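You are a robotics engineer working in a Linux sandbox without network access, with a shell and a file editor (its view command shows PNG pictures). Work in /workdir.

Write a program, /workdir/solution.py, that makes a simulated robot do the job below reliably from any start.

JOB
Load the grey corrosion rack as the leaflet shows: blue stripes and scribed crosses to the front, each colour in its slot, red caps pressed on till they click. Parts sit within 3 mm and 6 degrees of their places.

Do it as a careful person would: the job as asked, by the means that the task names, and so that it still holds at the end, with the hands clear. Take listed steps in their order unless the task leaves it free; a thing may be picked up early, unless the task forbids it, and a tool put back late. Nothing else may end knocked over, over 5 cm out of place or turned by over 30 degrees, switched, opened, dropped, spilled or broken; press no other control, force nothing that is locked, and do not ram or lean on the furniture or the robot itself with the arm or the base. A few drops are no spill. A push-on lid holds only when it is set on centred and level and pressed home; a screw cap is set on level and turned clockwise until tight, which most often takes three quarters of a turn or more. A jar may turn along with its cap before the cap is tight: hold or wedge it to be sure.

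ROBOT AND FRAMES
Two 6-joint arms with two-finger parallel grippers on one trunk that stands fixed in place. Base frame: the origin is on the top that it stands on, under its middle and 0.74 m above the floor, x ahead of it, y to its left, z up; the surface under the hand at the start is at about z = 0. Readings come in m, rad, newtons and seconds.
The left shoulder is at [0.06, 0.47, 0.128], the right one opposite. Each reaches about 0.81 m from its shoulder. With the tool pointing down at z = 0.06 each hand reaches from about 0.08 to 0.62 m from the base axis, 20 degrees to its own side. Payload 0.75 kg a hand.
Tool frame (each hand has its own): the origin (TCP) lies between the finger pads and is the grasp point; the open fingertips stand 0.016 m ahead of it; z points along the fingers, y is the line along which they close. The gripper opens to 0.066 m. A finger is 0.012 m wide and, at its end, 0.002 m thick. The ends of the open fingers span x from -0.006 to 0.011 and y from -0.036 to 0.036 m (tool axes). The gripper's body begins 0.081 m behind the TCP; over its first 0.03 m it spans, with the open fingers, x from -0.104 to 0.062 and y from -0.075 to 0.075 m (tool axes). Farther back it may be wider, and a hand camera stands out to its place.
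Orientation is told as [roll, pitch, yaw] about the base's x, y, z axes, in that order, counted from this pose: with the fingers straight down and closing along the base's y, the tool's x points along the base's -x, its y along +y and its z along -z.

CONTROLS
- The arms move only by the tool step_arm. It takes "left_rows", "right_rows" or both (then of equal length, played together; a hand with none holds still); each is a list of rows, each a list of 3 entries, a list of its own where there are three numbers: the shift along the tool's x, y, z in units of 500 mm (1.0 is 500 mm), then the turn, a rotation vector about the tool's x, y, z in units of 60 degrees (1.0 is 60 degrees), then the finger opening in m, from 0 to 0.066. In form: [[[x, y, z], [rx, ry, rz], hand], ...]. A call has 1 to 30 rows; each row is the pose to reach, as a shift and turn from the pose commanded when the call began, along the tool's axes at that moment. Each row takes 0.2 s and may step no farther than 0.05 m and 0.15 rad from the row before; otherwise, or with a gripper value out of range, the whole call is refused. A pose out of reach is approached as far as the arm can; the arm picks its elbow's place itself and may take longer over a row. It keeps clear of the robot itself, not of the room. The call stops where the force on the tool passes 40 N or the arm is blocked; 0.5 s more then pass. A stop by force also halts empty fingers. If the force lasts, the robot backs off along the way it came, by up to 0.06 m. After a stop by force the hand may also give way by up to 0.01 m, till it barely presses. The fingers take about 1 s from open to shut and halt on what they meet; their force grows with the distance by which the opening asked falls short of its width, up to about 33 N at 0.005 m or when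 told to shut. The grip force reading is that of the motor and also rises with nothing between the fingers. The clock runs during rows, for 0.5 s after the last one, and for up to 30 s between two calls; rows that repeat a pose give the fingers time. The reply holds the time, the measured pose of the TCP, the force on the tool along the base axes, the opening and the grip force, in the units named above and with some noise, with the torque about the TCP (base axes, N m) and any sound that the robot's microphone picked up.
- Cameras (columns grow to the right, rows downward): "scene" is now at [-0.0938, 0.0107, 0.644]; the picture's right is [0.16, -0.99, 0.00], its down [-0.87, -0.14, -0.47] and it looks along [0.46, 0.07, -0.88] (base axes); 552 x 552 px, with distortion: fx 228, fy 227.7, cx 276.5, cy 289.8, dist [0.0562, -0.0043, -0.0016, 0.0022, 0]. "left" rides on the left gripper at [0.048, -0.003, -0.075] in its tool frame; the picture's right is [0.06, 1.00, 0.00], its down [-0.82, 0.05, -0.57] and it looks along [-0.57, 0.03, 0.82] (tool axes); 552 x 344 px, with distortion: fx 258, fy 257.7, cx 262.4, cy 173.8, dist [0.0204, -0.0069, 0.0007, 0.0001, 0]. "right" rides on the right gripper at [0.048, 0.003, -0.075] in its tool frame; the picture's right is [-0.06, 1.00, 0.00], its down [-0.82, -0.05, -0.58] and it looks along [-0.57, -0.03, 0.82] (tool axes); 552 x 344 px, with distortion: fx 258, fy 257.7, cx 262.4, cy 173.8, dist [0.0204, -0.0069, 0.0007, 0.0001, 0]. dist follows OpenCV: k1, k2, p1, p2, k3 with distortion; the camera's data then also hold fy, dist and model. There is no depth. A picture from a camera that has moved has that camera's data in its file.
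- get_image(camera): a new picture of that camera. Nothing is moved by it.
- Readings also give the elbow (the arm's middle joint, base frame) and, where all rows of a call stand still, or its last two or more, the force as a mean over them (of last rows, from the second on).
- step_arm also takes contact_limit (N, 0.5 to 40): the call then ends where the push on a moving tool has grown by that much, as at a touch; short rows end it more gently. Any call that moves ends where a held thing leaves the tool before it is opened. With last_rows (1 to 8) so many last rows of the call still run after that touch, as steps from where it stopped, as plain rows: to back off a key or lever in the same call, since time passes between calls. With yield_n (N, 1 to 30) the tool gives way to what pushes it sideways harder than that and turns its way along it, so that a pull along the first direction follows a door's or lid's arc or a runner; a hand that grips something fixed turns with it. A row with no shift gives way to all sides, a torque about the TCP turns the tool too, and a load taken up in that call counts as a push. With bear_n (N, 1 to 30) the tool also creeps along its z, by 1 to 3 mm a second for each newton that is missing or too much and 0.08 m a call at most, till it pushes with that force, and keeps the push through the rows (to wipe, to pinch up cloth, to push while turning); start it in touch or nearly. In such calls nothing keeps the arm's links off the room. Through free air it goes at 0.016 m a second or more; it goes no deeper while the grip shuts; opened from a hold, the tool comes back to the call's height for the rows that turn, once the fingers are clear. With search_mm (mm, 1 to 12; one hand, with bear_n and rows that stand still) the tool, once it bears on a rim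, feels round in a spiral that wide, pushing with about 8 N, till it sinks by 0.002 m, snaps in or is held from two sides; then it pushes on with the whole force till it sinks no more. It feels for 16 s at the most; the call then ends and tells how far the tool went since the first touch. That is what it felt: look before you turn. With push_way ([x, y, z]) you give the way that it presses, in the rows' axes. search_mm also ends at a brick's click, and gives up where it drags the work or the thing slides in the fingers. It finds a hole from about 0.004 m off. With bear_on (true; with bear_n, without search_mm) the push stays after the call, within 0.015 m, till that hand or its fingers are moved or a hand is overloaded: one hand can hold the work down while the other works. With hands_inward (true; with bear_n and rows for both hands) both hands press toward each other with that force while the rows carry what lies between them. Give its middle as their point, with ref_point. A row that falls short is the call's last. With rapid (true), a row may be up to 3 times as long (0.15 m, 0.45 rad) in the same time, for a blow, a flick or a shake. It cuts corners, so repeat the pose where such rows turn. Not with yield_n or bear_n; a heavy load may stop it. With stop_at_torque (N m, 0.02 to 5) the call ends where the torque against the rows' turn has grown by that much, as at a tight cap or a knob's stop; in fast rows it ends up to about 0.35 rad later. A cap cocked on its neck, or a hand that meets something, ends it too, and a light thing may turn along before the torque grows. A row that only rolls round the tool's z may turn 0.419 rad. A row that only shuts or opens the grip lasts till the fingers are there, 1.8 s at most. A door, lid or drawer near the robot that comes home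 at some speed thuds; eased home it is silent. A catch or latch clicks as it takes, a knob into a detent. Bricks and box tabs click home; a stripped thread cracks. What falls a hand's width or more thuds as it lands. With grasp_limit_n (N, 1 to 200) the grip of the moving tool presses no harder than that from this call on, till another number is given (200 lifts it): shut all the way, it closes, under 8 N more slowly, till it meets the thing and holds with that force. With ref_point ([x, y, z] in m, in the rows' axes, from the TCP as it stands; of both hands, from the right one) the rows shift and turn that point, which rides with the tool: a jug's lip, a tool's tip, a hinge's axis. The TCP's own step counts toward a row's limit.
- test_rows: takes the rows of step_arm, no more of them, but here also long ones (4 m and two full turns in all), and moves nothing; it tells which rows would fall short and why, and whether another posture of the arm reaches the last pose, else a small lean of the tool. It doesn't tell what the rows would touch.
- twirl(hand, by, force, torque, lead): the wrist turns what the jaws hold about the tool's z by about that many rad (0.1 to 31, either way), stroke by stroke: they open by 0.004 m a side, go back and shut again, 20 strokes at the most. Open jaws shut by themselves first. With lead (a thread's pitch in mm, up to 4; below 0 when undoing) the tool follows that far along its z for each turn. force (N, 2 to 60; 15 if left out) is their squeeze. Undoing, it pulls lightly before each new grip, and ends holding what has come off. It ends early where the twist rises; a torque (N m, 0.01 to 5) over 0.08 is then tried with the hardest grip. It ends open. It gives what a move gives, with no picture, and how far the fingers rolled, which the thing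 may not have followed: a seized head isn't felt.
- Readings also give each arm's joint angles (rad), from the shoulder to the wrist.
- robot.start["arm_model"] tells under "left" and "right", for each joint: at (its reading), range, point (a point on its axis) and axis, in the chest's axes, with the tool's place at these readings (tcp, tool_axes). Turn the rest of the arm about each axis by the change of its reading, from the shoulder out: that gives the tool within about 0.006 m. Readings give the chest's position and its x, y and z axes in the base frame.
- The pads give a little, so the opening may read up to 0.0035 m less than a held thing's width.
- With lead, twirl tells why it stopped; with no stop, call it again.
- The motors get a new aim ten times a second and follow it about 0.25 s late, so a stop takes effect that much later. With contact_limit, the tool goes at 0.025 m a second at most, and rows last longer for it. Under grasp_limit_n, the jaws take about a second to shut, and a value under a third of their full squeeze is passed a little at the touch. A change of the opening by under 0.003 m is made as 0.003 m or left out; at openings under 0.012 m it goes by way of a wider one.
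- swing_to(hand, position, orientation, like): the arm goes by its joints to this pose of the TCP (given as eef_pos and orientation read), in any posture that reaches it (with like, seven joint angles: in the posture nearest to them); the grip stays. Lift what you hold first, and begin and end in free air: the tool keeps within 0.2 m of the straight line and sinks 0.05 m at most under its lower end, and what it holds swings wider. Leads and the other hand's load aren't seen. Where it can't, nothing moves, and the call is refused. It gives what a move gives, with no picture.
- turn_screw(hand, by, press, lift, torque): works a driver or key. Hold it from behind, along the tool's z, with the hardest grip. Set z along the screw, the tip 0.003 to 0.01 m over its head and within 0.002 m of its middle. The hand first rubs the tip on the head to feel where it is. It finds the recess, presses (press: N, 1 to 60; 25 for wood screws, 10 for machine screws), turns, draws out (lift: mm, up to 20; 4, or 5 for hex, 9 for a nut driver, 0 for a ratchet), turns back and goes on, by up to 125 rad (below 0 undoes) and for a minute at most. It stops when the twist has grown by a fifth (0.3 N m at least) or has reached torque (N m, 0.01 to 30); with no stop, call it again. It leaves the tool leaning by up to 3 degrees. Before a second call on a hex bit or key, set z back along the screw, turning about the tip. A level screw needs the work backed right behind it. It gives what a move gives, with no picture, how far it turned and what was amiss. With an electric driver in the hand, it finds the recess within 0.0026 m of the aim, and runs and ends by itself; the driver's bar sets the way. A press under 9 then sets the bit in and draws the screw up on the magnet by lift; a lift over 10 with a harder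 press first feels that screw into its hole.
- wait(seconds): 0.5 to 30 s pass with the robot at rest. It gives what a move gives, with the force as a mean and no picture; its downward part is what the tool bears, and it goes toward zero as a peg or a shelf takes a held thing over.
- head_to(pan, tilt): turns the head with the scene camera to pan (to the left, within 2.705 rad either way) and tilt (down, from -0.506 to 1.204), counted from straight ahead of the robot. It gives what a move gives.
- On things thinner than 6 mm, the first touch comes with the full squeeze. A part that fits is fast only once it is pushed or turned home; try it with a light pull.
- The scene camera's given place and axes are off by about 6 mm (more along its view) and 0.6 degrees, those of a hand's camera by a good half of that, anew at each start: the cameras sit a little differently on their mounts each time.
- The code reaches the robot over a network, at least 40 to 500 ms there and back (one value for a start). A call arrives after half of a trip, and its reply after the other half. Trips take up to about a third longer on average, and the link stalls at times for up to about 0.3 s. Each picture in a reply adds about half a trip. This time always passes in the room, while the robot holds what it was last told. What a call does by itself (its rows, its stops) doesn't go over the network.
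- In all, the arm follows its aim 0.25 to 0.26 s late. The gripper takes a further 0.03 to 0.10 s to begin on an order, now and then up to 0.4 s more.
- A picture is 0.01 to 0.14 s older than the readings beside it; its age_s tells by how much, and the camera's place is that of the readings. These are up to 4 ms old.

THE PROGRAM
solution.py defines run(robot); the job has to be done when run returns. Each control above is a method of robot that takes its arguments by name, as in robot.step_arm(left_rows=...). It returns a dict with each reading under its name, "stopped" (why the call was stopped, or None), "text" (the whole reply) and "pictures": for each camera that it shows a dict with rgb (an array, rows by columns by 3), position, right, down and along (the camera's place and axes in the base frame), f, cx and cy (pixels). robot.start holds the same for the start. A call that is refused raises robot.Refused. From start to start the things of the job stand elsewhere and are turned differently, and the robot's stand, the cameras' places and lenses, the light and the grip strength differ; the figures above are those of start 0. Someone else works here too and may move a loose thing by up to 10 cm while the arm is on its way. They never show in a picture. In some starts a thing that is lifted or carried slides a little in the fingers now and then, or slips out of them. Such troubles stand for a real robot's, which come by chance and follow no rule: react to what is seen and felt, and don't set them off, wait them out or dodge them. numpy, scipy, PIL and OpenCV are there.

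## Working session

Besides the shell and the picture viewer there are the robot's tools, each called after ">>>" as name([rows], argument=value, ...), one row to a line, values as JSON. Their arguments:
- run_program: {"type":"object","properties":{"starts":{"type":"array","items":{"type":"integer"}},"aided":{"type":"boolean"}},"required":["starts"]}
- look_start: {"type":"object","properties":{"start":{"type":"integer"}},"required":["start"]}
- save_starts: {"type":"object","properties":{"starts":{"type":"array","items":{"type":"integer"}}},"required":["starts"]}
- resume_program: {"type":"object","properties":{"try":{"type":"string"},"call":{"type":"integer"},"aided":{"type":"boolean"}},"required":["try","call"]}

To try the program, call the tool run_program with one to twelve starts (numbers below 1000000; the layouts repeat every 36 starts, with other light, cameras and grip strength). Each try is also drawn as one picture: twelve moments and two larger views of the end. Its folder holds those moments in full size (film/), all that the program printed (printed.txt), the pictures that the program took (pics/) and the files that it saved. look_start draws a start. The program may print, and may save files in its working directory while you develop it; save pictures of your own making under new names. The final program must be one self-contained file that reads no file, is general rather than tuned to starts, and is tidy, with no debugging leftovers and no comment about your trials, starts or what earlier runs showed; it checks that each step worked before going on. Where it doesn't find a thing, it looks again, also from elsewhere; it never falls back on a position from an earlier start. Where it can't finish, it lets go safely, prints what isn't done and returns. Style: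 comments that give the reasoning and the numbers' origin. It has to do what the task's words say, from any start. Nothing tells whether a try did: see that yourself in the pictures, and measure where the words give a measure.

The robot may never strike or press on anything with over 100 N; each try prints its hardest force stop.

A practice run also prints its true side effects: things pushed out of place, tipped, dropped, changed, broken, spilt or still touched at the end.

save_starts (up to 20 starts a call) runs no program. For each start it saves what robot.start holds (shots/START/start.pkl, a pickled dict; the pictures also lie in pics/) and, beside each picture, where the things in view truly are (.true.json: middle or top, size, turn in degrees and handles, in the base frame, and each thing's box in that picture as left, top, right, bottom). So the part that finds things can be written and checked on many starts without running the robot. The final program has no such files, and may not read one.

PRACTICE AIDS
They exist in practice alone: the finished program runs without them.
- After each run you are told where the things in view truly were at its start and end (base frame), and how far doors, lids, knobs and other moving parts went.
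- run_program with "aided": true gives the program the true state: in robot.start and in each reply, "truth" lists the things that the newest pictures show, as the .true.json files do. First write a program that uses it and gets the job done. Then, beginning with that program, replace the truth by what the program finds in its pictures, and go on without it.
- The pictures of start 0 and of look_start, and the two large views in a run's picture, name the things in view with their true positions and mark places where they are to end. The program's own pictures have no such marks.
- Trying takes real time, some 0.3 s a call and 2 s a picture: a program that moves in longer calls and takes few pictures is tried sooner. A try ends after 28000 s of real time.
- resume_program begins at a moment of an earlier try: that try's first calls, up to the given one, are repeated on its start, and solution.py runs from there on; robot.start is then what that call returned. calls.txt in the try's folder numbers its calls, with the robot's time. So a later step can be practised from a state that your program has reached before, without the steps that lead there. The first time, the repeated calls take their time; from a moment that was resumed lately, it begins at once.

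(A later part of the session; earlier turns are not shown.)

```bash
cd /workdir && cat src/p5_find.py
```

```text
from p4_vision import *


# ----------------------------------------------------------------------------------------------
# Finding things in one picture
# ----------------------------------------------------------------------------------------------

TABLE_LOW, TABLE_HIGH = np.array([0.0, -0.72]), np.array([0.8, 0.72])    # the part that is searched
ON_LEVEL = (0.02, 0.02, 0.3 * MM, 0.002, 0.002, 0.3)       # free to slide and turn, but resting


FLIPS = ((1, 1, 1), (1, -1, -1), (-1, -1, 1), (-1, 1, -1))    # half turns about a thing's own axes
VOTE_WEIGHT = 1.5


def on_table(points):
    return ((points[..., :2] > TABLE_LOW) & (points[..., :2] < TABLE_HIGH)).all(-1)


def support(things, point):
    """The flat thing under this point (None for the table), and the height of its top."""
    for thing in things:
        top = {RACK: RACK_TOP, TRAY: TRAY_TOP}.get(thing.kind)
        if top and np.all(np.abs(apply(inv(thing.T), point)[:2]) < thing.shape.boxes[0][1, :2]):
            return thing, top * MM
    return None, 0.0


def group_of(thing, things):
    """The thing, with those that sit in it so snugly that their edges show its place too."""
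    snug = {STAND: PANEL, RACK: BAR}.get(thing.kind)
    return [thing] + [t for t in things if t.carrier is thing and t.seat and t.kind is snug]


def blobs(view, mask, kind):
    """Middles of the patches in the mask that could be a thing of this kind, largest first."""
    joined = cv2.morphologyEx((mask & view.free).astype(np.uint8), cv2.MORPH_CLOSE, np.ones((3, 3)))
    _, _, stats, centres = cv2.connectedComponentsWithStats(joined)
    height = apply(kind.rests[0], kind.shape.middle)[2]
    sides = np.sort(np.ptp(kind.shape.corners, axis=0))
    found = []
    for area, uv in zip(stats[1:, cv2.CC_STAT_AREA], centres[1:]):
        point = view.on_level(uv, height)[0]
        scale = view.focal[0] / ((point - view.eye) @ view.T[:3, 2])
        if on_table(point) and 0.08 < area / (sides[1] * sides[2] * scale ** 2) < 5:
            found.append((area, tuple(uv)))
    return [np.array(uv) for _, uv in sorted(found, reverse=True)]


def coverage(view, thing, others):
    """How much of the thing's outline in the picture is filled with its colour."""
    if thing.colour is None:
        return 0.5
    points = np.vstack([apply(thing.T, hull.mean(0) + share * (hull - hull.mean(0)))
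                        for hull in thing.shape.hulls for share in (0.2, 0.45, 0.7)])
    shown = view.sees(view.project(points))
    for other in others + view.limbs:
        if other is not thing and other is not thing.carrier:
            back = inv(other.T)
            shown &= ~other.shape.hides(apply(back, points), apply(back, view.eye))
    return view.lookup(view.colours[thing.colour], view.project(points))[shown].sum() / (shown.sum() + 1)


def showing(view, thing, others):
    """1 if enough of the thing's edges are in plain view to judge by, else less."""
    edges = len(thing.shape.edges(apply(inv(thing.T), view.eye))[0])
    return min(1, len(view.edges_of(thing, others)[0]) / (0.3 * edges))


def plausibility(view, thing, others, sunk=False):
    """Less than 1 if little of the thing shows, or if it would be stuck in another. The models
    have no holes, so a part that may have sunk into one is allowed a fifth of itself in there."""
    skin = apply(thing.T, thing.kind.skin)
    stuck = any((other.shape.distance(apply(inv(other.T), skin)) < -4 * MM - other.doubt / 2).mean() > 0.2 * sunk
                for other in others if other.carrier is not thing)
    return showing(view, thing, others) * (0.4 if stuck else 1)


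def footings(view, kind, others, uv):
    """Each resting pose with each top that a thing at this pixel may have under it. Near the edge
    of the tray or the rack that may be the table as well."""
    around = 8 * MM * np.array([(0, 0, 0), (1, 0, 0), (-1, 0, 0), (0, 1, 0), (0, -1, 0)])
    for rest in kind.rests:
        points = view.on_level(uv, apply(rest, kind.shape.middle)[2] + 0.01) + around
        tops = [support([] if kind in (RACK, TRAY, STAND, LEAFLET) else others, point) for point in points]
        yield from product([rest], dict.fromkeys(tops))


def recognise(view, thing, things, uv, reach):
    """Try each way in which the thing can rest near this pixel; keep the best, return its score."""
    kind, group = thing.kind, group_of(thing, things)
    others = [t for t in things if t is not thing]
    step, results = 10 * DEG, []
    for rest, (carrier, level) in footings(view, kind, others, uv):
        middle = apply(rest, kind.shape.middle)
        point = view.on_level(uv, middle[2] + level)[0]
        upright, trials = kind.turned and abs(rest[2, 2]) > 0.9, []
        for yaw in [0] if upright else np.arange(-kind.swivel * DEG, kind.swivel * DEG, step):
            thing.put(at(*point, yaw) @ at(*-middle) @ rest, carrier)
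            trials.append((search(view, group, others, reach), thing.T))
        scores = np.array([score for score, _ in trials])
        peaks = np.flatnonzero(maximum_filter(scores, 3, mode="wrap") == scores)
        for T in [trials[k][1] for k in peaks[np.argsort(-scores[peaks])[:4]]]:
            thing.put(T, carrier)
            search(view, group, others, reach / 3, [0] if upright else np.linspace(-step, step, 5) / 2)
            score = fit([view], group, others, at(*thing.middle), ON_LEVEL)[0] / 2
            score = (score + view.best_shift(group, others, 1)[0]) * plausibility(view, thing, others)
            # From afar, a standing funnel looks much like one that lies a little farther off.
            results.append((score * (1.15 if upright and kind is FUNNEL else 1), thing.T, carrier))
    score, T, carrier = max(results, key=lambda result: result[0])
    thing.put(T, carrier)
    return score


def discover(view, thing, things, tries=3):
    """Look for the thing at the largest patches of its colour, with all that could be taken for it
    blanked out. Returns a score, pose and carrier for each patch, the best first."""
    alike = {CAP: (FUNNEL, PANEL), BAR: (TRAY,), PANEL: (CAP, FUNNEL, STAND)}.get(thing.kind, ())
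    others = [t for t in things if t is not thing and t.carrier is not thing]
    known = [t for t in others if t.kind in (thing.kind, *alike)]
    # The leaflet has pictures of all parts. Only a funnel is tall enough to show in front of it.
    known += [Thing(LEAFLET, t.T @ at(z=0.07 * (thing.kind is FUNNEL))) for t in others if t.kind is LEAFLET]
    if thing.colour:
        mask = view.colours["bright" if thing.kind is BAR else thing.colour] > (0.3 if thing.kind is CAP else 0.5)
    else:
        mask = view.unexplained(others)
    mask &= ~view.covered_by(known + [Thing(MOUNTS, STANDING)], 2)
    view, results = view.without(known), []
    for uv in blobs(view, mask, thing.kind)[:tries]:
        score = recognise(view, thing, things, uv, max(0.6 * thing.shape.radius, 0.012))
        results.append((score, thing.T, thing.carrier))
    return sorted(results, key=lambda result: -result[0])


def votes(view, thing, others, points):
    """For each point: 1 if the picture speaks for the thing being there, -1 if against, else 0."""
    # Closing fills in a panel's cross. A colour that another thing accounts for tells nothing.
    size = int(4 * MM * view.focal[0] / np.linalg.norm(points.mean(0) - view.eye)) + 2
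    image = 2 * cv2.morphologyEx(view.colours[thing.colour], cv2.MORPH_CLOSE, np.ones((size, size))) - 1
    alike = view.covered_by([t for t in others if t.colour == thing.colour or t.kind is LEAFLET], 1)
    uv = view.project(points)
    found = view.lookup(np.where(alike, image.clip(None, 0), image), uv) * view.sees(uv)
    for other in others + view.limbs:
        behind = np.flatnonzero(view.lookup(view.covered_by([other]), uv) & (found != 0))
        back = inv(other.T)
        found[behind[other.shape.hides(apply(back, points[behind]), apply(back, view.eye))]] = 0
    return found


def outlined(view, kind, turns, middles, blur):
    """For many poses at once: how much of the outline lies on edges of the same direction."""
    points, tangents = kind.shape.edges(np.array([9.0, 0, 0]))
    every = slice(None, None, len(points) // 40 + 1)
    if kind.turned:
        side = np.cross(turns[:, :, 2], view.eye - middles)
        side /= np.linalg.norm(side, axis=1, keepdims=True)
        turns = np.stack([np.cross(side, turns[:, :, 2]), side, turns[:, :, 2]], 2)
    uv, ahead = (view.project((p[every] - kind.shape.middle) @ turns.transpose(0, 2, 1) + middles[:, None])
                 .reshape(len(turns), -1, 2) for p in (points, points + MM * tangents))
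    (dx, dy), (c, s) = (ahead - uv).T, view.lookup(view.evidence(None, blur)[..., :2], uv).T * view.sees(uv).T
    found = (c * (dy * dy - dx * dx) - 2 * s * dx * dy) / (np.hypot(dx, dy) + 1e-6)
    return found.mean(0) * np.linalg.norm(view.eye - middles, axis=1) / (MM * view.focal[0])


def locate(views, thing, things, spot, homes, reach=0.05):
    """Poses in which a part may have come to lie: in any way within reach of the spot, or caught
    askew at one of these homes. The pictures vote for the cells of a grid by colour. Random poses
    then climb to where their outline lies on edges and the area they show gathers the most votes."""
    others, shape, random = [t for t in things if t is not thing], thing.shape, np.random.default_rng(0)
    cell = (reach + shape.radius) / 32
    corner, size = np.r_[spot[:2] - 32 * cell, 0], (65, 65, int((max(spot[2], 0.05) + shape.radius) / cell) + 5)
    points = corner + cell * np.indices(size).reshape(3, -1).T
    inside = np.any([t.shape.distance(apply(inv(t.T), points)) < -3 * MM for t in others
                     if np.linalg.norm(t.middle - spot) < t.shape.radius + 0.2] + [points[:, 2] < 0], 0)
    grids = [np.where(inside, -0.5, votes(view, thing, others, points) if thing.kind in VIVID else 0.0) for view in views]
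    grids = [gaussian_filter(grid.reshape(size), 0.5) for grid in grids]
    views = [view.without_edges(others) for view in views]
    skin = random.permutation(thing.kind.skin)[:60]
    normals = np.array([shape.distance(skin + d) - shape.distance(skin - d) for d in np.eye(3) * 3 * MM]).T
    normals = np.array([(1, 0, 0) if thing.kind is PANEL else unit(normal) for normal in normals])
    skin = 0.95 * (skin - shape.middle)

    def score(turns, middles, blur):
        cells, total = (skin @ turns.transpose(0, 2, 1) + middles[:, None] - corner) / cell, 0
        for view, grid in zip(views, grids):
            way = ((view.eye - middles)[:, None] @ turns)[:, 0]
            area = np.abs(way @ normals.T) / np.linalg.norm(way, axis=1)[:, None]
            total = total + VOTE_WEIGHT * (map_coordinates(grid, cells.T, order=1, cval=-1).T * area).mean(1)
            total += outlined(view, thing.kind, turns, middles, blur)
        return total

    def climb(turns, middles):
        for blur, longest in ((5, 0.4), (3, 0.2), (2, 0.1)):
            scores = score(turns, middles, blur)
            for _ in range(25):
                kept = np.argsort(-scores)[:np.clip(len(scores) * 24 // 25, 150, 2500)]
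                turns, middles, scores = turns[kept], middles[kept], scores[kept]
                steps = random.normal(0, longest, (2, len(middles), 3)) * 0.15 ** random.random((2, len(middles), 1))
                tried = Rotation.from_rotvec(steps[0]).as_matrix() @ turns, middles + steps[1] * shape.radius / 2
                new = score(*tried, blur)
                better = new > scores
                turns[better], middles[better], scores[better] = tried[0][better], tried[1][better], new[better]
        for _ in range(4):
            k = scores.argmax()
            # The outline is much the same with the part turned end over end, or back to front.
            yield from (pose(turns[k] * flip, middles[k]) @ at(*-shape.middle) for flip in FLIPS[:4 - 2 * thing.kind.turned])
            scores[(np.linalg.norm(middles - middles[k], axis=1) < 0.1 * shape.radius)
                   & (np.abs(turns[:, :, 2] @ turns[k][:, 2]) > 0.99)] = -np.inf

    chance = (sum(grids).ravel().clip(0) ** 4 + 1e-3) * ~inside * np.exp(-(((points - spot) / reach) ** 2).sum(1) / 2)
    middles = points[random.choice(len(points), 10000, p=chance / chance.sum())]
    found = list(climb(Rotation.random(len(middles), random_state=0).as_matrix(), middles))
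    for home in homes:
        if np.linalg.norm((home[:3, 3] - spot)[:2]) < 2 * reach:
            tilts = random.normal(0, {PANEL: (0.5, 0.1, 0.05), BAR: 0.07}.get(thing.kind, 0.3), (800, 3))
            turns = home[:3, :3] @ Rotation.from_rotvec(tilts).as_matrix()
            found += climb(turns, home[:3, 3] + turns @ shape.middle + random.uniform(0, 0.02, (800, 1)) * UP)
    return found


def borne_out(views, thing, things, freedom):
    """Fit a part's pose and tell how well the pictures bear it out: by how many more of its edge
    points are found than missed, which a mostly hidden pose cannot win, and by their share."""
    others = [t for t in things if t is not thing]
    share = fit(views, [thing], things, at(*thing.middle), freedom, (6, 4, 3, 2, 1.5, 1.5))[0]
    if thing.kind in (ROD, TUBE) and abs(thing.T[2, 2]) < 0.5:
        # Edges that run on past its ends belong to something longer.
        beyond = [Thing(thing.kind, thing.T @ at(z=way * thing.shape.radius)) for way in (1.8, -1.8)]
        share -= max(0.25, *(fit(views, [t], others, t.T, spread(0.5, 0.5), [1.5])[0] for t in beyond)) - 0.25
    if thing.kind in VIVID:
        share *= min(1, np.median([coverage(view, thing, others) for view in views]) / 0.5)
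    share *= np.sort([plausibility(view, thing, others, True) for view in views])[-2:].mean()
    share *= apply(thing.T, thing.shape.corners)[:, 2].min() > -4 * MM
    return (share - 0.45) * (sum(len(view.edges_of(thing, things)[0]) for view in views) + 5), share


def unspun(T):
    """A round part's pose with its y axis level, which the grasps for it count on."""
    return T @ at(yaw=heading(T[2, :3]) + np.pi)


def laid_down(thing, things):
    """The pose in which the thing rests on the top below it that is nearest to its present one."""
    T = unspun(thing.T) if thing.kind.turned else thing.T
    rest = max(thing.kind.rests, key=lambda rest: rest[2, :3] @ T[2, :3])
    turn = Rotation.align_vectors([T[2, :3]], [rest[2, :3]])[0].as_matrix()
    height = support(things, thing.middle)[1] + apply(rest, thing.shape.middle)[2]
    return pose(T[:3, :3] @ turn, (*thing.middle[:2], height)) @ at(*-thing.shape.middle)


def on_its_sides(T, things):
    """The poses of a bar at T if it has rolled onto one of its sides."""
    middle = apply(T, BAR.shape.middle)
    spot = at(*middle[:2], support(things, middle)[1], heading(T[:3, 1]) - np.pi / 2)
    return [spot @ rolled(roll) for roll in (90, -90)]


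def sample(view, image, thing, points, others):
    """Mean of the image at those points of the thing (mm) that show; nan if too few do."""
    points = apply(thing.T, np.array(points) * MM)
    uv = view.project(points)
    shown = view.sees(uv)
    for other in others:
        back = inv(other.T)
        shown &= ~other.shape.hides(apply(back, points), apply(back, view.eye))
    return view.lookup(image, uv)[shown].mean(0) if shown.mean() > 0.3 else np.nan


def read_stripe(view, bar, others):
    """Turn the bar's frame so that the blue stripe is at its front. If the face towards the camera
    is plain, the stripe is on the other one."""
    side = np.sign(apply(inv(bar.T), view.eye)[0])
    blue = sample(view, view.colours["blue"], bar, [(16 * side, y, 13) for y in range(-100, 101, 5)], others)
    if not (abs(unit(view.eye - bar.middle) @ bar.T[:3, 0]) > 0.2 and abs(blue - 0.35) > 0.15):
        return False
    if (blue > 0.35) != (side < 0):
        bar.T = bar.T @ at(0.8 * MM, yaw=np.pi)
    return True


def plain_spots(x):
    """Points (mm) on this face of a panel's upper half that are well clear of the cross."""
    return [(x, y, z) for y, z in (*product((-4, 0, 4), (60, 65, 70)), *product((-20, -16, 16, 20), (42, 45, 48)))]


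def crossed(view, panel, others, x=-1):
    """Above 0 if this face of the panel shows the cross, below 0 if it is plain, nan if the picture
    cannot tell. The cross is the only thing on a panel that has much blue in it."""
    if x * unit(view.eye - panel.middle) @ panel.T[:3, 0] < 0.25:
        return np.nan
    cross = [(x, 0.73 * s * d, 46.5 + d) for s, d in product((1, -1), range(-16, 17, 2))]
    blue, others = cv2.dilate(view.rgb[..., 2], np.ones((3, 3))), others + view.limbs
    return sample(view, blue, panel, cross, others) / sample(view, blue, panel, plain_spots(x), others) - 1.25


def orient(views, panel, things):
    """Four poses of a panel have the same outline; take the one that agrees with its cross."""
    centred, results = panel.T @ at(*panel.shape.middle), []
    for flip in FLIPS:
        panel.T = centred @ pose(np.diag(flip)) @ at(*-panel.shape.middle)
        evidence = np.nansum([crossed(view, panel, things) for view in views])
        results.append((evidence + 0.02 * panel.T[2, 2] + 0.01 * min(flip), panel.T))
    panel.T = max(results, key=lambda result: result[0])[1]


def read_panel(view, panel, others):
    """Read a standing panel's colour, and turn its frame so that the cross is at its front."""
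    x = np.sign(apply(inv(panel.T), view.eye)[0])
    shares = [sample(view, view.colours[name], panel, plain_spots(x), others) for name in PANEL_COLOURS]
    cross = crossed(view, panel, others, x)
    if not np.max(shares) > 0.4 or np.isnan(cross):
        return False
    panel.colour = PANEL_COLOURS[np.argmax(shares)]
    if (cross > 0) != (x < 0):
        panel.T = panel.T @ at(yaw=np.pi)
    return True
```

```bash
cd /workdir && cat src/p7_bench.py
```

```text
from p6_plan import *


# ----------------------------------------------------------------------------------------------
# The bench: what is known of it, and how the robot looks at it and moves over it
# ----------------------------------------------------------------------------------------------

FOUND = 0.45            # share of a model's edge points that must lie on edges in the picture
CERTAIN = 0.62          # a share that the edges of other things do not reach by chance
SURE = 0.65             # score of recognise(): true finds reach 0.8 to 2, chance ones about 0.4
SCENE_DOUBT = 8 * MM    # the scene camera has 3 mm a pixel, and is corrected on the rack alone
TALLEST = 0.12          # a tube in the tray
# Expected size of the errors of an arm: joint offsets, flex, camera mount, base.
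ERROR_SPREAD = np.r_[[0.03] * 6, np.array([1, 1, 2, 10, 10, 1]) * 1e-3, [3 * MM] * 3, [0.006] * 3, [1.5 * MM] * 3]



class Bench:
    def __init__(self, robot):
        self.robot = robot
        self.arms = [Arm(robot, hand) for hand in SIDE]
        self.things, self.mounts = [], Thing(MOUNTS, STANDING)
        self.lost = []          # things that are not where they were thought to be
        self.floor = TALLEST    # while some thing's place is unknown, the hands keep above this
        self.scene_error = np.zeros(6)
        self.table_colour = {}
        self.sources = []       # the seats in which the parts come

    def all(self, kind):
        return [thing for thing in self.things if thing.kind is kind]

    def occupant(self, seat):
        return next((thing for thing in self.things if thing.seat is seat), None)

    def other(self, arm):
        return self.arms[arm is self.arms[0]]

    def resting(self):
        return [t for t in self.things if not isinstance(t.carrier, Arm)]

    def obstacles(self):
        return self.resting() + [self.mounts]

    # ---- moving ------------------------------------------------------------------------------

    def room(self, arm, *others):
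        """What the arm has to keep clear of, with the other arm also in these postures."""
        other = self.other(arm)
        limbs = [part for q in (other.q, *others) for part in body(other, q)]
        return Room(self.obstacles() + limbs + [other.held] * bool(other.held), self.floor)

    def anchor_arms(self):
        """A stop of either arm changes the commanded poses of both. Returns whether there was one."""
        stopped = not all(arm.anchored for arm in self.arms)
        for arm in self.arms * stopped:
            arm.anchor(arm.q)
        return stopped

    def travel(self, arm, goal):
        if np.abs(goal - arm.q).max() < 0.02:
            return
        room = self.room(arm)
        corners = route(arm, goal, room)
        if corners is None:
            arm.follow(next(escapes(arm, room), [arm.q]), rest=False)
            corners = route(arm, goal, room)
        if corners is None:
            raise Trouble(f"the {arm.hand} arm has no free way")
        arm.glide(corners)

    def park(self, *arms):
        """Out of the scene camera's view of the things, and above them all."""
        for arm in arms or sorted(self.arms, key=lambda a: -a.T[1, 3] * SIDE[a.hand]):
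            self.travel(arm, arm.solutions(tool_pose((0.25, 0.55 * SIDE[arm.hand], 0.28)))[0])

    def face(self, arm, points, distances, elevation, ways=(), busy=(), stay=0.0, used=()):
        """Bring the hand's camera to where it sees the points, looking down at about that angle
        and towards one of these headings, and from none of the places `used` already. The other
        arm is going to be in the postures `busy`."""
        other = self.other(arm)
        middle, room = points.mean(0), self.room(arm, *ladder(other, other.q)[::-3], *busy)
        sight = Room([t for t in self.obstacles() if t.kind is not MOUNTS]
                     + [part for q in busy[-1:] or [None] for part in body(other, q)])
        options = [(strain(q) + 0.3 * np.abs(q - arm.q).sum(), q, eye)
                   for q, eye in viewpoints(arm, middle, distances, range(-10, 50, 12), (0, 60, -60))]
        eye = apply(arm.T, CAMERA)
        if stay and angle(middle - eye, arm.T[:3, :3] @ SIGHT) < 0.25 and np.linalg.norm(middle - eye) < 1.2 * max(distances):
            options.append((-stay, arm.q, eye))
        ranked = []
        for cost, q, eye in options:
            cost += ((np.pi / 2 - angle(eye - middle, UP) - elevation * DEG) / 0.25) ** 2
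            cost += 10 * np.linalg.norm(eye - middle)
            cost += 6 * min([1 - np.cos(heading(middle - eye) - way) for way in ways], default=0)
            cost += sum(8 * np.exp(-(angle(eye - middle, place - middle) / 0.3) ** 2) for place in used)
            ranked.append((cost, q, eye))
        best, limit, opening = None, np.inf, arm.gap if arm.held else WIDE_OPEN
        for cost, q, eye in sorted(ranked, key=lambda option: option[0]):
            if cost >= limit:
                break
            if room.spare(arm, q, opening, TRAVEL_ROOM + 5 * MM, arm.held) > TRAVEL_ROOM:
                cost += 10 * (sight.hidden(points, eye) | blind(apply(inv(arm.true_pose(q)), points))).mean()
                best, limit = (q, cost) if cost < limit else (best, limit)
        if best is not None:
            self.travel(arm, best)
            if arm.gap < opening - 4 * MM:
                arm.fingers(opening)
        return best is not None

    # ---- pictures ----------------------------------------------------------------------------

    def view(self, arm=None):
        return self.views([arm])[0]

    def views(self, arms):
        """The joints creep on for a moment after a move, so the readings are taken anew."""
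        reply = self.robot.wait(seconds=0.5)
        for arm in self.arms:
            arm.read(reply)
        return [self.picture(arm) for arm in arms]

    def picture(self, arm):
        """A picture from the arm's camera, or the scene camera, with the camera's true place."""
        name = arm.hand if arm else "scene"
        view = View(self.robot.get_image(camera=name)["pictures"][name])
        limbs = [part for other in self.arms if other is not arm for part in body(other)]
        if arm:
            # The place that comes with the picture is 1 to 2 mm off the TCP's reading in the base
            # frame, so only the camera's direction is taken from it, once.
            if arm.mount is None:
                turn = forward(arm.hand, arm.q)[:3, :3].T @ view.T[:3, :3]
                arm.mount = pose(turn, CAMERA - (0, 3 * MM * SIDE[arm.hand], 0))
            view.T = arm.camera_pose(arm.q)
            view.mask_fingers(arm.T, arm.gap, 2)
            view.limbs = limbs
        else:
            view.T = nudged(view.T, self.scene_error)
            view.free = ~view.covered_by(limbs, 4)
        uv = np.mgrid[0:view.width:8, 0:view.height:8].reshape(2, -1).T
        x, y, _ = view.on_level(uv, 0).T
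        bare = (view.sees(uv) & (0.1 < x) & (x < 0.7) & (np.abs(y) < 0.5)
                & ~view.lookup(view.covered_by(self.things + limbs, 6), uv))
        if bare.sum() > 60 or name not in self.table_colour:
            self.table_colour[name] = np.median(view.lookup(view.rgb, uv[bare] if bare.any() else uv), 0)
        view.set_colours(self.table_colour[name])
        return view

    def align(self, view, base, spread):
        """Correct the camera's place so that the base shows where it is known to be. Far from the
        rack the two arms can disagree by 10 mm, which is too much for the fit alone."""
        T, group = base.T, group_of(base, self.things)
        settle = lambda: fit([view], group, self.things, view.T, spread, (2, 1.5, 1.5))[0]
        share, near = settle(), base.T
        if share < FOUND + 0.1 and len(view.edges_of(base, self.things)[0]) > 60:
            search(view, group, self.things, 15 * MM)
            if settle() < max(share + 0.15, FOUND):
                base.T = near
        view.T = T @ inv(base.T) @ view.T
        base.T = T

    def confirm(self, views, thing, reach):
        """Find a resting thing within reach of where it is thought to be, or leave it there.
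        Returns whether it was found, or None if too little of it would show."""
        group, start = group_of(thing, self.things), thing.T
        shown = [sum(len(view.edges_of(t, self.things)[0]) for t in group) for view in views]
        view = views[np.argmax(shown)]
        if max(shown) < min(40, len(thing.shape.points) / 2):
            return None
        if reach > 3 * MM:
            swivel = np.clip(reach / thing.shape.radius, 0, 0.3)
            round_thing = thing.kind.turned and abs(start[2, 2]) > 0.9
            search(view, group, self.things, reach, [0] if round_thing else np.linspace(-swivel, swivel, 7))
        share = fit(views, group, self.things, at(*thing.middle), ON_LEVEL)[0]
        if share < FOUND or thing.kind in VIVID and coverage(view, thing, self.things) < 0.25:
            thing.T = start
            return False
        thing.doubt = 0.005 * np.linalg.norm(thing.middle - view.eye)
        return True

    # ---- calibration -------------------------------------------------------------------------

    def calibration_postures(self, arm, count):
        """Views of the rack, each chosen to tell the most that the earlier ones have not told."""
        room, options = self.room(arm), []
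        for q, _ in viewpoints(arm, self.rack.middle, (0.27, 0.33), (-20, 0, 20, 40), (0, 70, -70, 130, -130)):
            if room.spare(arm, q, WIDE_OPEN, 0.04) > 0.025:
                camera = lambda e: nudged(arm.true_pose(q, e) @ at(*CAMERA), e[12:18])
                rack = lambda e: camera(e * 0) @ inv(camera(e)) @ self.rack.T
                J = np.array([difference(self.rack.T, rack(e)) for e in np.diag(ERROR_SPREAD) * 1e-3]) * 1e3
                J /= spread(0.5, 0.15)
                options.append((q, J @ J.T))
        known, chosen = np.eye(len(ERROR_SPREAD)), []
        while options and len(chosen) < count:
            q, gain = options.pop(np.argmax([np.linalg.slogdet(known + gain)[1] for _, gain in options]))
            known += gain
            chosen.append(q)
        return sorted(chosen, key=lambda q: q[5])

    def adjust(self, sightings, start):
        """The arms' errors and the rack's place that explain all sightings of the rack best
        (Gauss-Newton in units of the expected sizes; a sighting that is far out counts less)."""
        def unpack(x):
            return (start @ at(x[0] * 0.03, x[1] * 0.03, 0, x[2] * 0.05),
                    dict(zip(self.arms, x[3:].reshape(2, -1) * ERROR_SPREAD)))

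        def misses(x):
            rack, errors = unpack(x)
            return np.concatenate([
                weight @ difference(arm.camera_pose(q, errors[arm]) @ seen, rack)
                for arm, q, seen, weight in sightings])

        x, trust = np.zeros(3 + 2 * len(ERROR_SPREAD)), 1.0
        for _ in range(4):
            miss = misses(x)
            J = np.array([misses(x + step) - miss for step in np.eye(len(x)) * 1e-4]).T / 1e-4
            step = np.linalg.solve((J.T * trust) @ J + np.eye(len(x)), -(J.T * trust) @ miss - x)
            x += step
            trust = np.repeat(1 / (1 + ((miss + J @ step).reshape(-1, 6) ** 2).mean(1) / 4), 6)
        self.rack.T, errors = unpack(x)
        for arm in self.arms:
            arm.errors = errors[arm]
            arm.read(arm.reply)
        return misses(x).reshape(-1, 6)

    def sighting(self, arm, q, view):
        """The rack's pose in the camera's frame, and the weights for it, or None."""
        rack, expected = self.rack, self.rack.T
        view.T = arm.camera_pose(q)
        for yaw in (0, 4, -4, 8, -8):
            search(view, [rack], self.things, 0.06, np.array([yaw - 1, yaw + 1]) * DEG)
            share, information = fit([view], [rack], self.things, rack.T, spread(15, 4), (12, 9, 6, 4, 3, 2, 1.5, 1.5))
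            seen, rack.T = inv(view.T) @ rack.T, expected
            if share > 0.65:
                # The model of the arm is itself good to about 0.25 mm and 0.06 degrees.
                error = np.linalg.inv(information + np.eye(6)) + np.diag(spread(0.25, 0.06) ** 2)
                return arm, q, seen, np.linalg.cholesky(np.linalg.inv(error)).T
        return None

    def calibrate(self):
        """The joints read up to 3 degrees off, but in a way that a few constants describe. These
        follow from looking at the rack in several postures."""
        start, sightings = self.rack.T, []
        for arm in self.arms:
            pending, count = [], len(sightings)
            for q in self.calibration_postures(arm, 7):
                corners = route(arm, q, self.room(arm))
                if corners:
                    arm.glide(corners)
                    arm.relax()
                    view = self.view(arm)
                    pending.append((arm.q, view))
            # Each sighting makes the others easier to find, so those that fail get a second turn.
            for _ in range(2):
                for q, view in list(pending):
                    found = self.sighting(arm, q, view)
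                    if found:
                        sightings.append(found)
                        pending = [entry for entry in pending if entry[1] is not view]
                        if len(sightings) - count in (1, 3):
                            self.adjust(sightings, start)
            if len(sightings) - count < 4:
                raise Trouble(f"the {arm.hand} camera saw too little of the rack")
            self.adjust(sightings, start)
            self.park(arm)
        self.rack.doubt = 1 * MM

    # ---- finding everything ------------------------------------------------------------------

    def add(self, kind, seat=None):
        thing = Thing(kind, STANDING)
        if seat:
            thing.put(seat.pose(), seat.carrier, seat)
            self.sources.append(seat)
        thing.doubt = SCENE_DOUBT
        self.things.append(thing)
        return thing

    def pick_out(self, view, thing):
        """Find the thing in a scene picture; if it does not show clearly, it counts as lost."""
        score, T, carrier = (discover(view, thing, self.things) or [(0, at(x=0.35), None)])[0]
        thing.put(T, carrier)
        if score < SURE:
            self.drop(thing)
        return score

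    def find_rack(self, view):
        self.rack = self.add(RACK)
        if self.pick_out(view, self.rack) < SURE:
            raise Trouble("the rack is not to be seen")
        # The leaflet stands behind the rack; its middle is about 0.27 m back and 0.14 m up.
        leaflet = self.add(LEAFLET)
        recognise(view, leaflet, self.things, view.project(apply(self.rack.T, (0.27, 0, 0.14)))[0], 0.16)
        self.rack.doubt = leaflet.doubt = 0.02

    def find_parts(self, view):
        self.tray = self.add(TRAY)
        for kind, spots, rim in ((ROD, TRAY_RODS, 27.4), (TUBE, TRAY_TUBES, 24.6)):
            for xy in spots:
                self.add(kind, socket(kind, self.tray, xy, TRAY_TOP, rim))
        self.sources += [socket(FUNNEL, self.tray, xy, TRAY_TOP, 35) for xy in TRAY_FUNNELS]
        self.pick_out(view, self.tray)
        self.stand = self.add(STAND)
        for xy in product(STAND_ROWS, SLOT_Y):
            seat = self.add(PANEL, socket(PANEL, self.stand, xy, 13, 30)).seat
            seat.entries.append(seat.home._replace(local=seat.home.local @ at(yaw=np.pi)))
        self.pick_out(view, self.stand)
        for kind in (BAR, BAR, FUNNEL, FUNNEL, CAP, CAP):
            self.pick_out(view, self.add(kind))

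    def survey(self, tilt):
        self.things, self.lost, self.sources, self.floor = [], [], [], TALLEST
        self.scene_error = np.zeros(6)
        for arm in self.arms:
            arm.errors = np.zeros(len(ERROR_SPREAD))
            arm.anchor(arm.q)
        self.park()
        self.robot.head_to(pan=0.0, tilt=tilt)
        self.find_rack(self.view())
        seen = self.rack.T
        self.calibrate()
        true, self.rack.T, view = self.rack.T, seen, self.view()
        if not self.stayed(view, self.rack):
            raise Trouble("the rack was moved while the arms were measured on it")
        # Correct the scene camera by where the rack truly is (its errors: 6 mm and 0.6 degrees).
        nominal = view.T
        fit([view], [self.rack], self.things, view.T, spread(8, 0.8), (6, 4, 3, 2, 1.5, 1.5), true)
        view.T, self.rack.T = true @ inv(self.rack.T) @ view.T, true
        self.scene_error = difference(nominal, view.T)
        leaflet = self.all(LEAFLET)[0]
        if self.confirm([view], leaflet, 0.03):
            leaflet.doubt = SCENE_DOUBT
        self.find_parts(view)
        # The scene camera can put a funnel 0.1 m off, so the hands keep high till that is settled.
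        for funnel in self.all(FUNNEL):
            if funnel not in self.lost and not self.inspect(funnel):
                self.lose(funnel)
        self.floor = 0.0

    # ---- close looks -------------------------------------------------------------------------

    def update(self, view):
        """Improve the places of all things that show well in a close picture and need it."""
        for thing in self.resting():
            doubt = 0.005 * np.linalg.norm(thing.middle - view.eye)
            inside = view.sees(view.project(apply(thing.T, thing.shape.corners))).mean()
            if doubt < min(0.7 * thing.doubt, 2 * MM) and inside > 0.6 and thing.kind not in (PANEL, LEAFLET):
                self.recheck(view, thing)

    def recheck(self, view, thing):
        """Confirm a thing, and read from the picture what the scene camera could not tell."""
        reach = 2 * thing.doubt + 3 * MM
        if not thing.seat and (thing.kind is CAP or len(thing.kind.rests) > 1 and thing.doubt > SCENE_DOUBT):
            before = thing.T, thing.carrier
            if recognise(view, thing, self.things, view.project(thing.middle)[0], reach) < SURE:
                thing.put(*before)
                return False
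        elif thing.seat:
            reach = 4 * MM
        if not self.confirm([view], thing, reach):
            return False
        if thing.kind is BAR and not read_stripe(view, thing, self.things):
            thing.doubt = 3 * MM
            return False
        for panel in [t for t in group_of(thing, self.things) if t.kind is PANEL]:
            known = panel.seat and panel.colour != "panel"
            panel.doubt = thing.doubt if known or read_panel(view, panel, self.things) else 3 * MM
        return thing.doubt < 3 * MM

    def nearest_arms(self, point):
        return sorted(self.arms, key=lambda arm: np.linalg.norm(point - shoulder(arm.hand)) + 9 * bool(arm.held))

    def close_views(self, thing):
        """Close pictures of the thing from up to three sides, as many as are asked for."""
        upright, used = thing.kind is STAND or thing.kind is PANEL and thing.seat, []
        # The camera sits 0.09 m behind the fingertips, which have to stay above the floor.
        distance = max(0.17 + 0.6 * thing.shape.radius, self.floor + 0.12 - self.top(thing))
        for turn in (0, 0.7, -0.7):
            tops = apply(thing.T, thing.shape.corners)
            tops[:, 2] = tops[:, 2].max() + 2 * MM
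            for arm in self.nearest_arms(thing.middle):
                way = heading(thing.T[:3, 0] if upright else thing.middle - shoulder(arm.hand)) + turn
                if self.face(arm, tops, (distance, distance + 0.05), 48 if upright else 60, [way], used=used):
                    used.append(apply(arm.T, CAMERA))
                    yield self.view(arm)
                    break

    def spot_nearby(self, view, thing):
        """A loose thing that is not where it was thought to be may still be in the picture."""
        before, middle = (thing.T, thing.carrier), thing.middle
        for score, T, carrier in discover(view, thing, self.things):
            thing.put(T, carrier)
            if score > SURE and np.linalg.norm(thing.middle - middle) < 0.15:
                thing.doubt = SCENE_DOUBT
                return
        thing.put(*before)

    def inspect(self, thing):
        """Look at the thing closely till its place is known well."""
        subject = self.stand if thing.kind is PANEL and thing.seat and thing.carrier is self.stand else thing
        for view in self.close_views(thing):
            if self.recheck(view, subject) and thing.doubt < 3 * MM:
                self.update(view)
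                return True
            if thing.kind in (CAP, FUNNEL) and not thing.seat:
                self.spot_nearby(view, thing)
        return False

    # ---- things that were moved or dropped ---------------------------------------------------

    def lose(self, thing):
        """The thing has to be looked for; it may have been moved along with its tray or stand."""
        for suspect in [thing] + [thing.carrier] * (thing.seat in self.sources):
            if suspect not in self.lost:
                self.lost.append(suspect)

    def drop(self, thing):
        """The thing may be anywhere now."""
        if not thing.astray:
            thing.last_seen = thing.middle
        thing.put(NOWHERE)
        thing.doubt = SCENE_DOUBT
        self.lose(thing)

    def stayed(self, view, thing):
        """Does the scene picture allow that the thing is still in its place?"""
        T, doubt = thing.T, thing.doubt
        found = self.confirm([view], thing, 0)
        near = np.abs(apply(T, thing.shape.corners) - apply(thing.T, thing.shape.corners)).max() < SCENE_DOUBT
        thing.T, thing.doubt = T, doubt
        return found is None or found and near

    def top(self, thing):
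        """The height of the thing with all that it carries."""
        return max([apply(thing.T, thing.shape.corners)[:, 2].max()]
                   + [self.top(t) for t in self.things if t.carrier is thing])

    def relocate(self):
        """Look over the whole bench, then closely at each place where a lost thing may be."""
        self.floor = TALLEST
        self.park()
        view = self.view()
        for thing in self.resting():
            if not thing.seat and thing.kind is not LEAFLET and not self.stayed(view, thing):
                self.lose(thing)
        # Large things first: what stands on one has gone along with it.
        for thing in sorted(self.lost, key=lambda t: -t.shape.radius):
            self.floor = max(map(self.top, self.lost))
            thing.doubt = SCENE_DOUBT
            if thing.astray or not (self.stayed(view, thing) and self.inspect(thing)):
                self.drop(thing)
                if not self.track_down(view, thing):
                    thing.put(NOWHERE)
            self.lost.remove(thing)
        self.floor = 0.0

    def track_down(self, scene, thing):
        """Look where the thing was last and where the scene camera suggests; then let the hands'
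        cameras search the bench."""
        guesses, last, tried = discover(scene, thing, self.things, 5), thing.last_seen, []
        if thing.kind not in GRIPS:
            score = recognise(scene, thing, self.things, scene.project(last)[0], 0.12)
            return self.try_guesses(thing, guesses + [(score, thing.T, None)])

        finds = []

        def follow_up(guesses, spots=()):
            # A vivid part that leans on something matches none of its resting poses well.
            least = SURE * (0.4 if thing.kind in VIVID else 0.7)
            found = [(score, apply(T, thing.shape.middle)) for score, T, _ in guesses if score > least]
            found += [(SURE, spot) for spot in spots]
            for _, spot in sorted(found, key=lambda f: np.linalg.norm((f[1] - last)[:2]) - 0.15 * f[0])[:3 + len(spots)]:
                if all(np.linalg.norm((spot - other)[:2]) > 0.035 for other in tried):
                    tried.append(spot)
                    finds.append((self.look_round(thing, spot), dict(vars(thing))))
                    if finds[-1][0] > CERTAIN:
                        return True
            return False

        below = np.r_[last[:2], min(last[2], 0.05)]
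        homes = [apply(seat.pose(), thing.shape.middle) for seat in thing.haunts if not self.occupant(seat)]
        if follow_up(guesses, [below, *homes]):
            return True
        # From 0.3 m, a picture shows a patch of about 0.2 m between and beyond the fingers.
        spots = [np.array([x, y, 0.03]) for x, y in product((0.18, 0.36, 0.54), np.linspace(-0.54, 0.54, 7))]
        for spot in sorted(spots, key=lambda spot: np.linalg.norm(spot - last)):
            thing.put(NOWHERE)
            arm = self.nearest_arms(spot)[0]
            if self.face(arm, spot[None], (0.26, 0.32), 70) and follow_up(discover(self.view(arm), thing, self.things, 5)):
                return True
        share, state = max(finds, key=lambda find: find[0])
        vars(thing).update(state)
        return share > FOUND

    def look_round(self, thing, spot):
        """Look for a part near the spot from three sides. Returns how well it shows there."""
        thing.put(NOWHERE)
        views = list(self.close_views(Thing(thing.kind, at(*(spot - thing.shape.middle)))))
        share = self.make_out(views, thing, spot) if views else 0.0
        return share + 0.15 * bool(thing.kind is BAR and share > FOUND and self.inspect(thing))

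    def make_out(self, views, thing, spot):
        """Give the part the pose near the spot that the pictures bear out best: in a seat into
        which it may have fallen, resting on a top, or lying anyhow. Returns how well they do."""
        thing.put(NOWHERE)
        # The pictures agree with each other better once the cameras are corrected on something large.
        base = min((self.rack, self.tray, self.stand), key=lambda t: t.shape.distance(apply(inv(t.T), spot[None]))[0])
        if self.confirm(views, base, 0):
            for view in views:
                self.align(view, base, spread(1.0, 0.25))
        haunts = {seat: seat.pose(local) for seat, local in thing.haunts.items() if not self.occupant(seat)}
        resting = [T for view in views for _, T, _ in discover(view, thing, self.things)]
        anyhow = [*haunts.values(), *resting, *locate(views, thing, self.things, spot, haunts.values())]

        def weigh(T, freedom):
            thing.T = T
            if np.linalg.norm((thing.middle - spot)[:2]) > 0.15:
                return -np.inf, 0.0, NOWHERE
            gain, share = borne_out(views, thing, self.things, freedom)
            # Other things being equal, a part rests on a top, and is the right way up.
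            return gain + abs(gain) * (0.15 * (freedom is ON_LEVEL) + 0.05 * thing.T[2, 2]), share, thing.T

        results = [weigh(T, spread(4, 8)) for T in anyhow]
        thing.T = max(results, key=lambda result: result[0])[2]
        resting.append(laid_down(thing, self.things))
        if thing.kind is BAR:
            resting += [side for T in resting for side in on_its_sides(T, self.things)]
        results += [weigh(T, ON_LEVEL) for T in resting]
        _, share, thing.T = max(results, key=lambda result: result[0])
        if thing.kind is PANEL:
            orient(views, thing, self.things)
        T = unspun(thing.T) if thing.kind.turned else thing.T
        thing.put(T, support(self.things, apply(T, thing.shape.middle))[0])
        thing.doubt = 3 * MM if thing.kind is BAR else 1.5 * MM
        # A part that stands on end over one of these seats is in it, though maybe not home.
        for seat, home in haunts.items():
            if np.linalg.norm(thing.middle - apply(home, thing.shape.middle)) < 0.03 and abs(T[2, 2]) > 0.5:
                thing.put(home, seat.carrier, seat)
                if thing.off_home(T):
                    thing.T, thing.askew = T, True
        return share

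    def try_guesses(self, thing, guesses):
        for score, T, carrier in sorted(guesses, key=lambda guess: -guess[0])[:3]:
            thing.put(T, carrier)
            thing.doubt = 1.5 * SCENE_DOUBT
            if score > 0.7 * SURE and self.inspect(thing):
                return True
        return False
```

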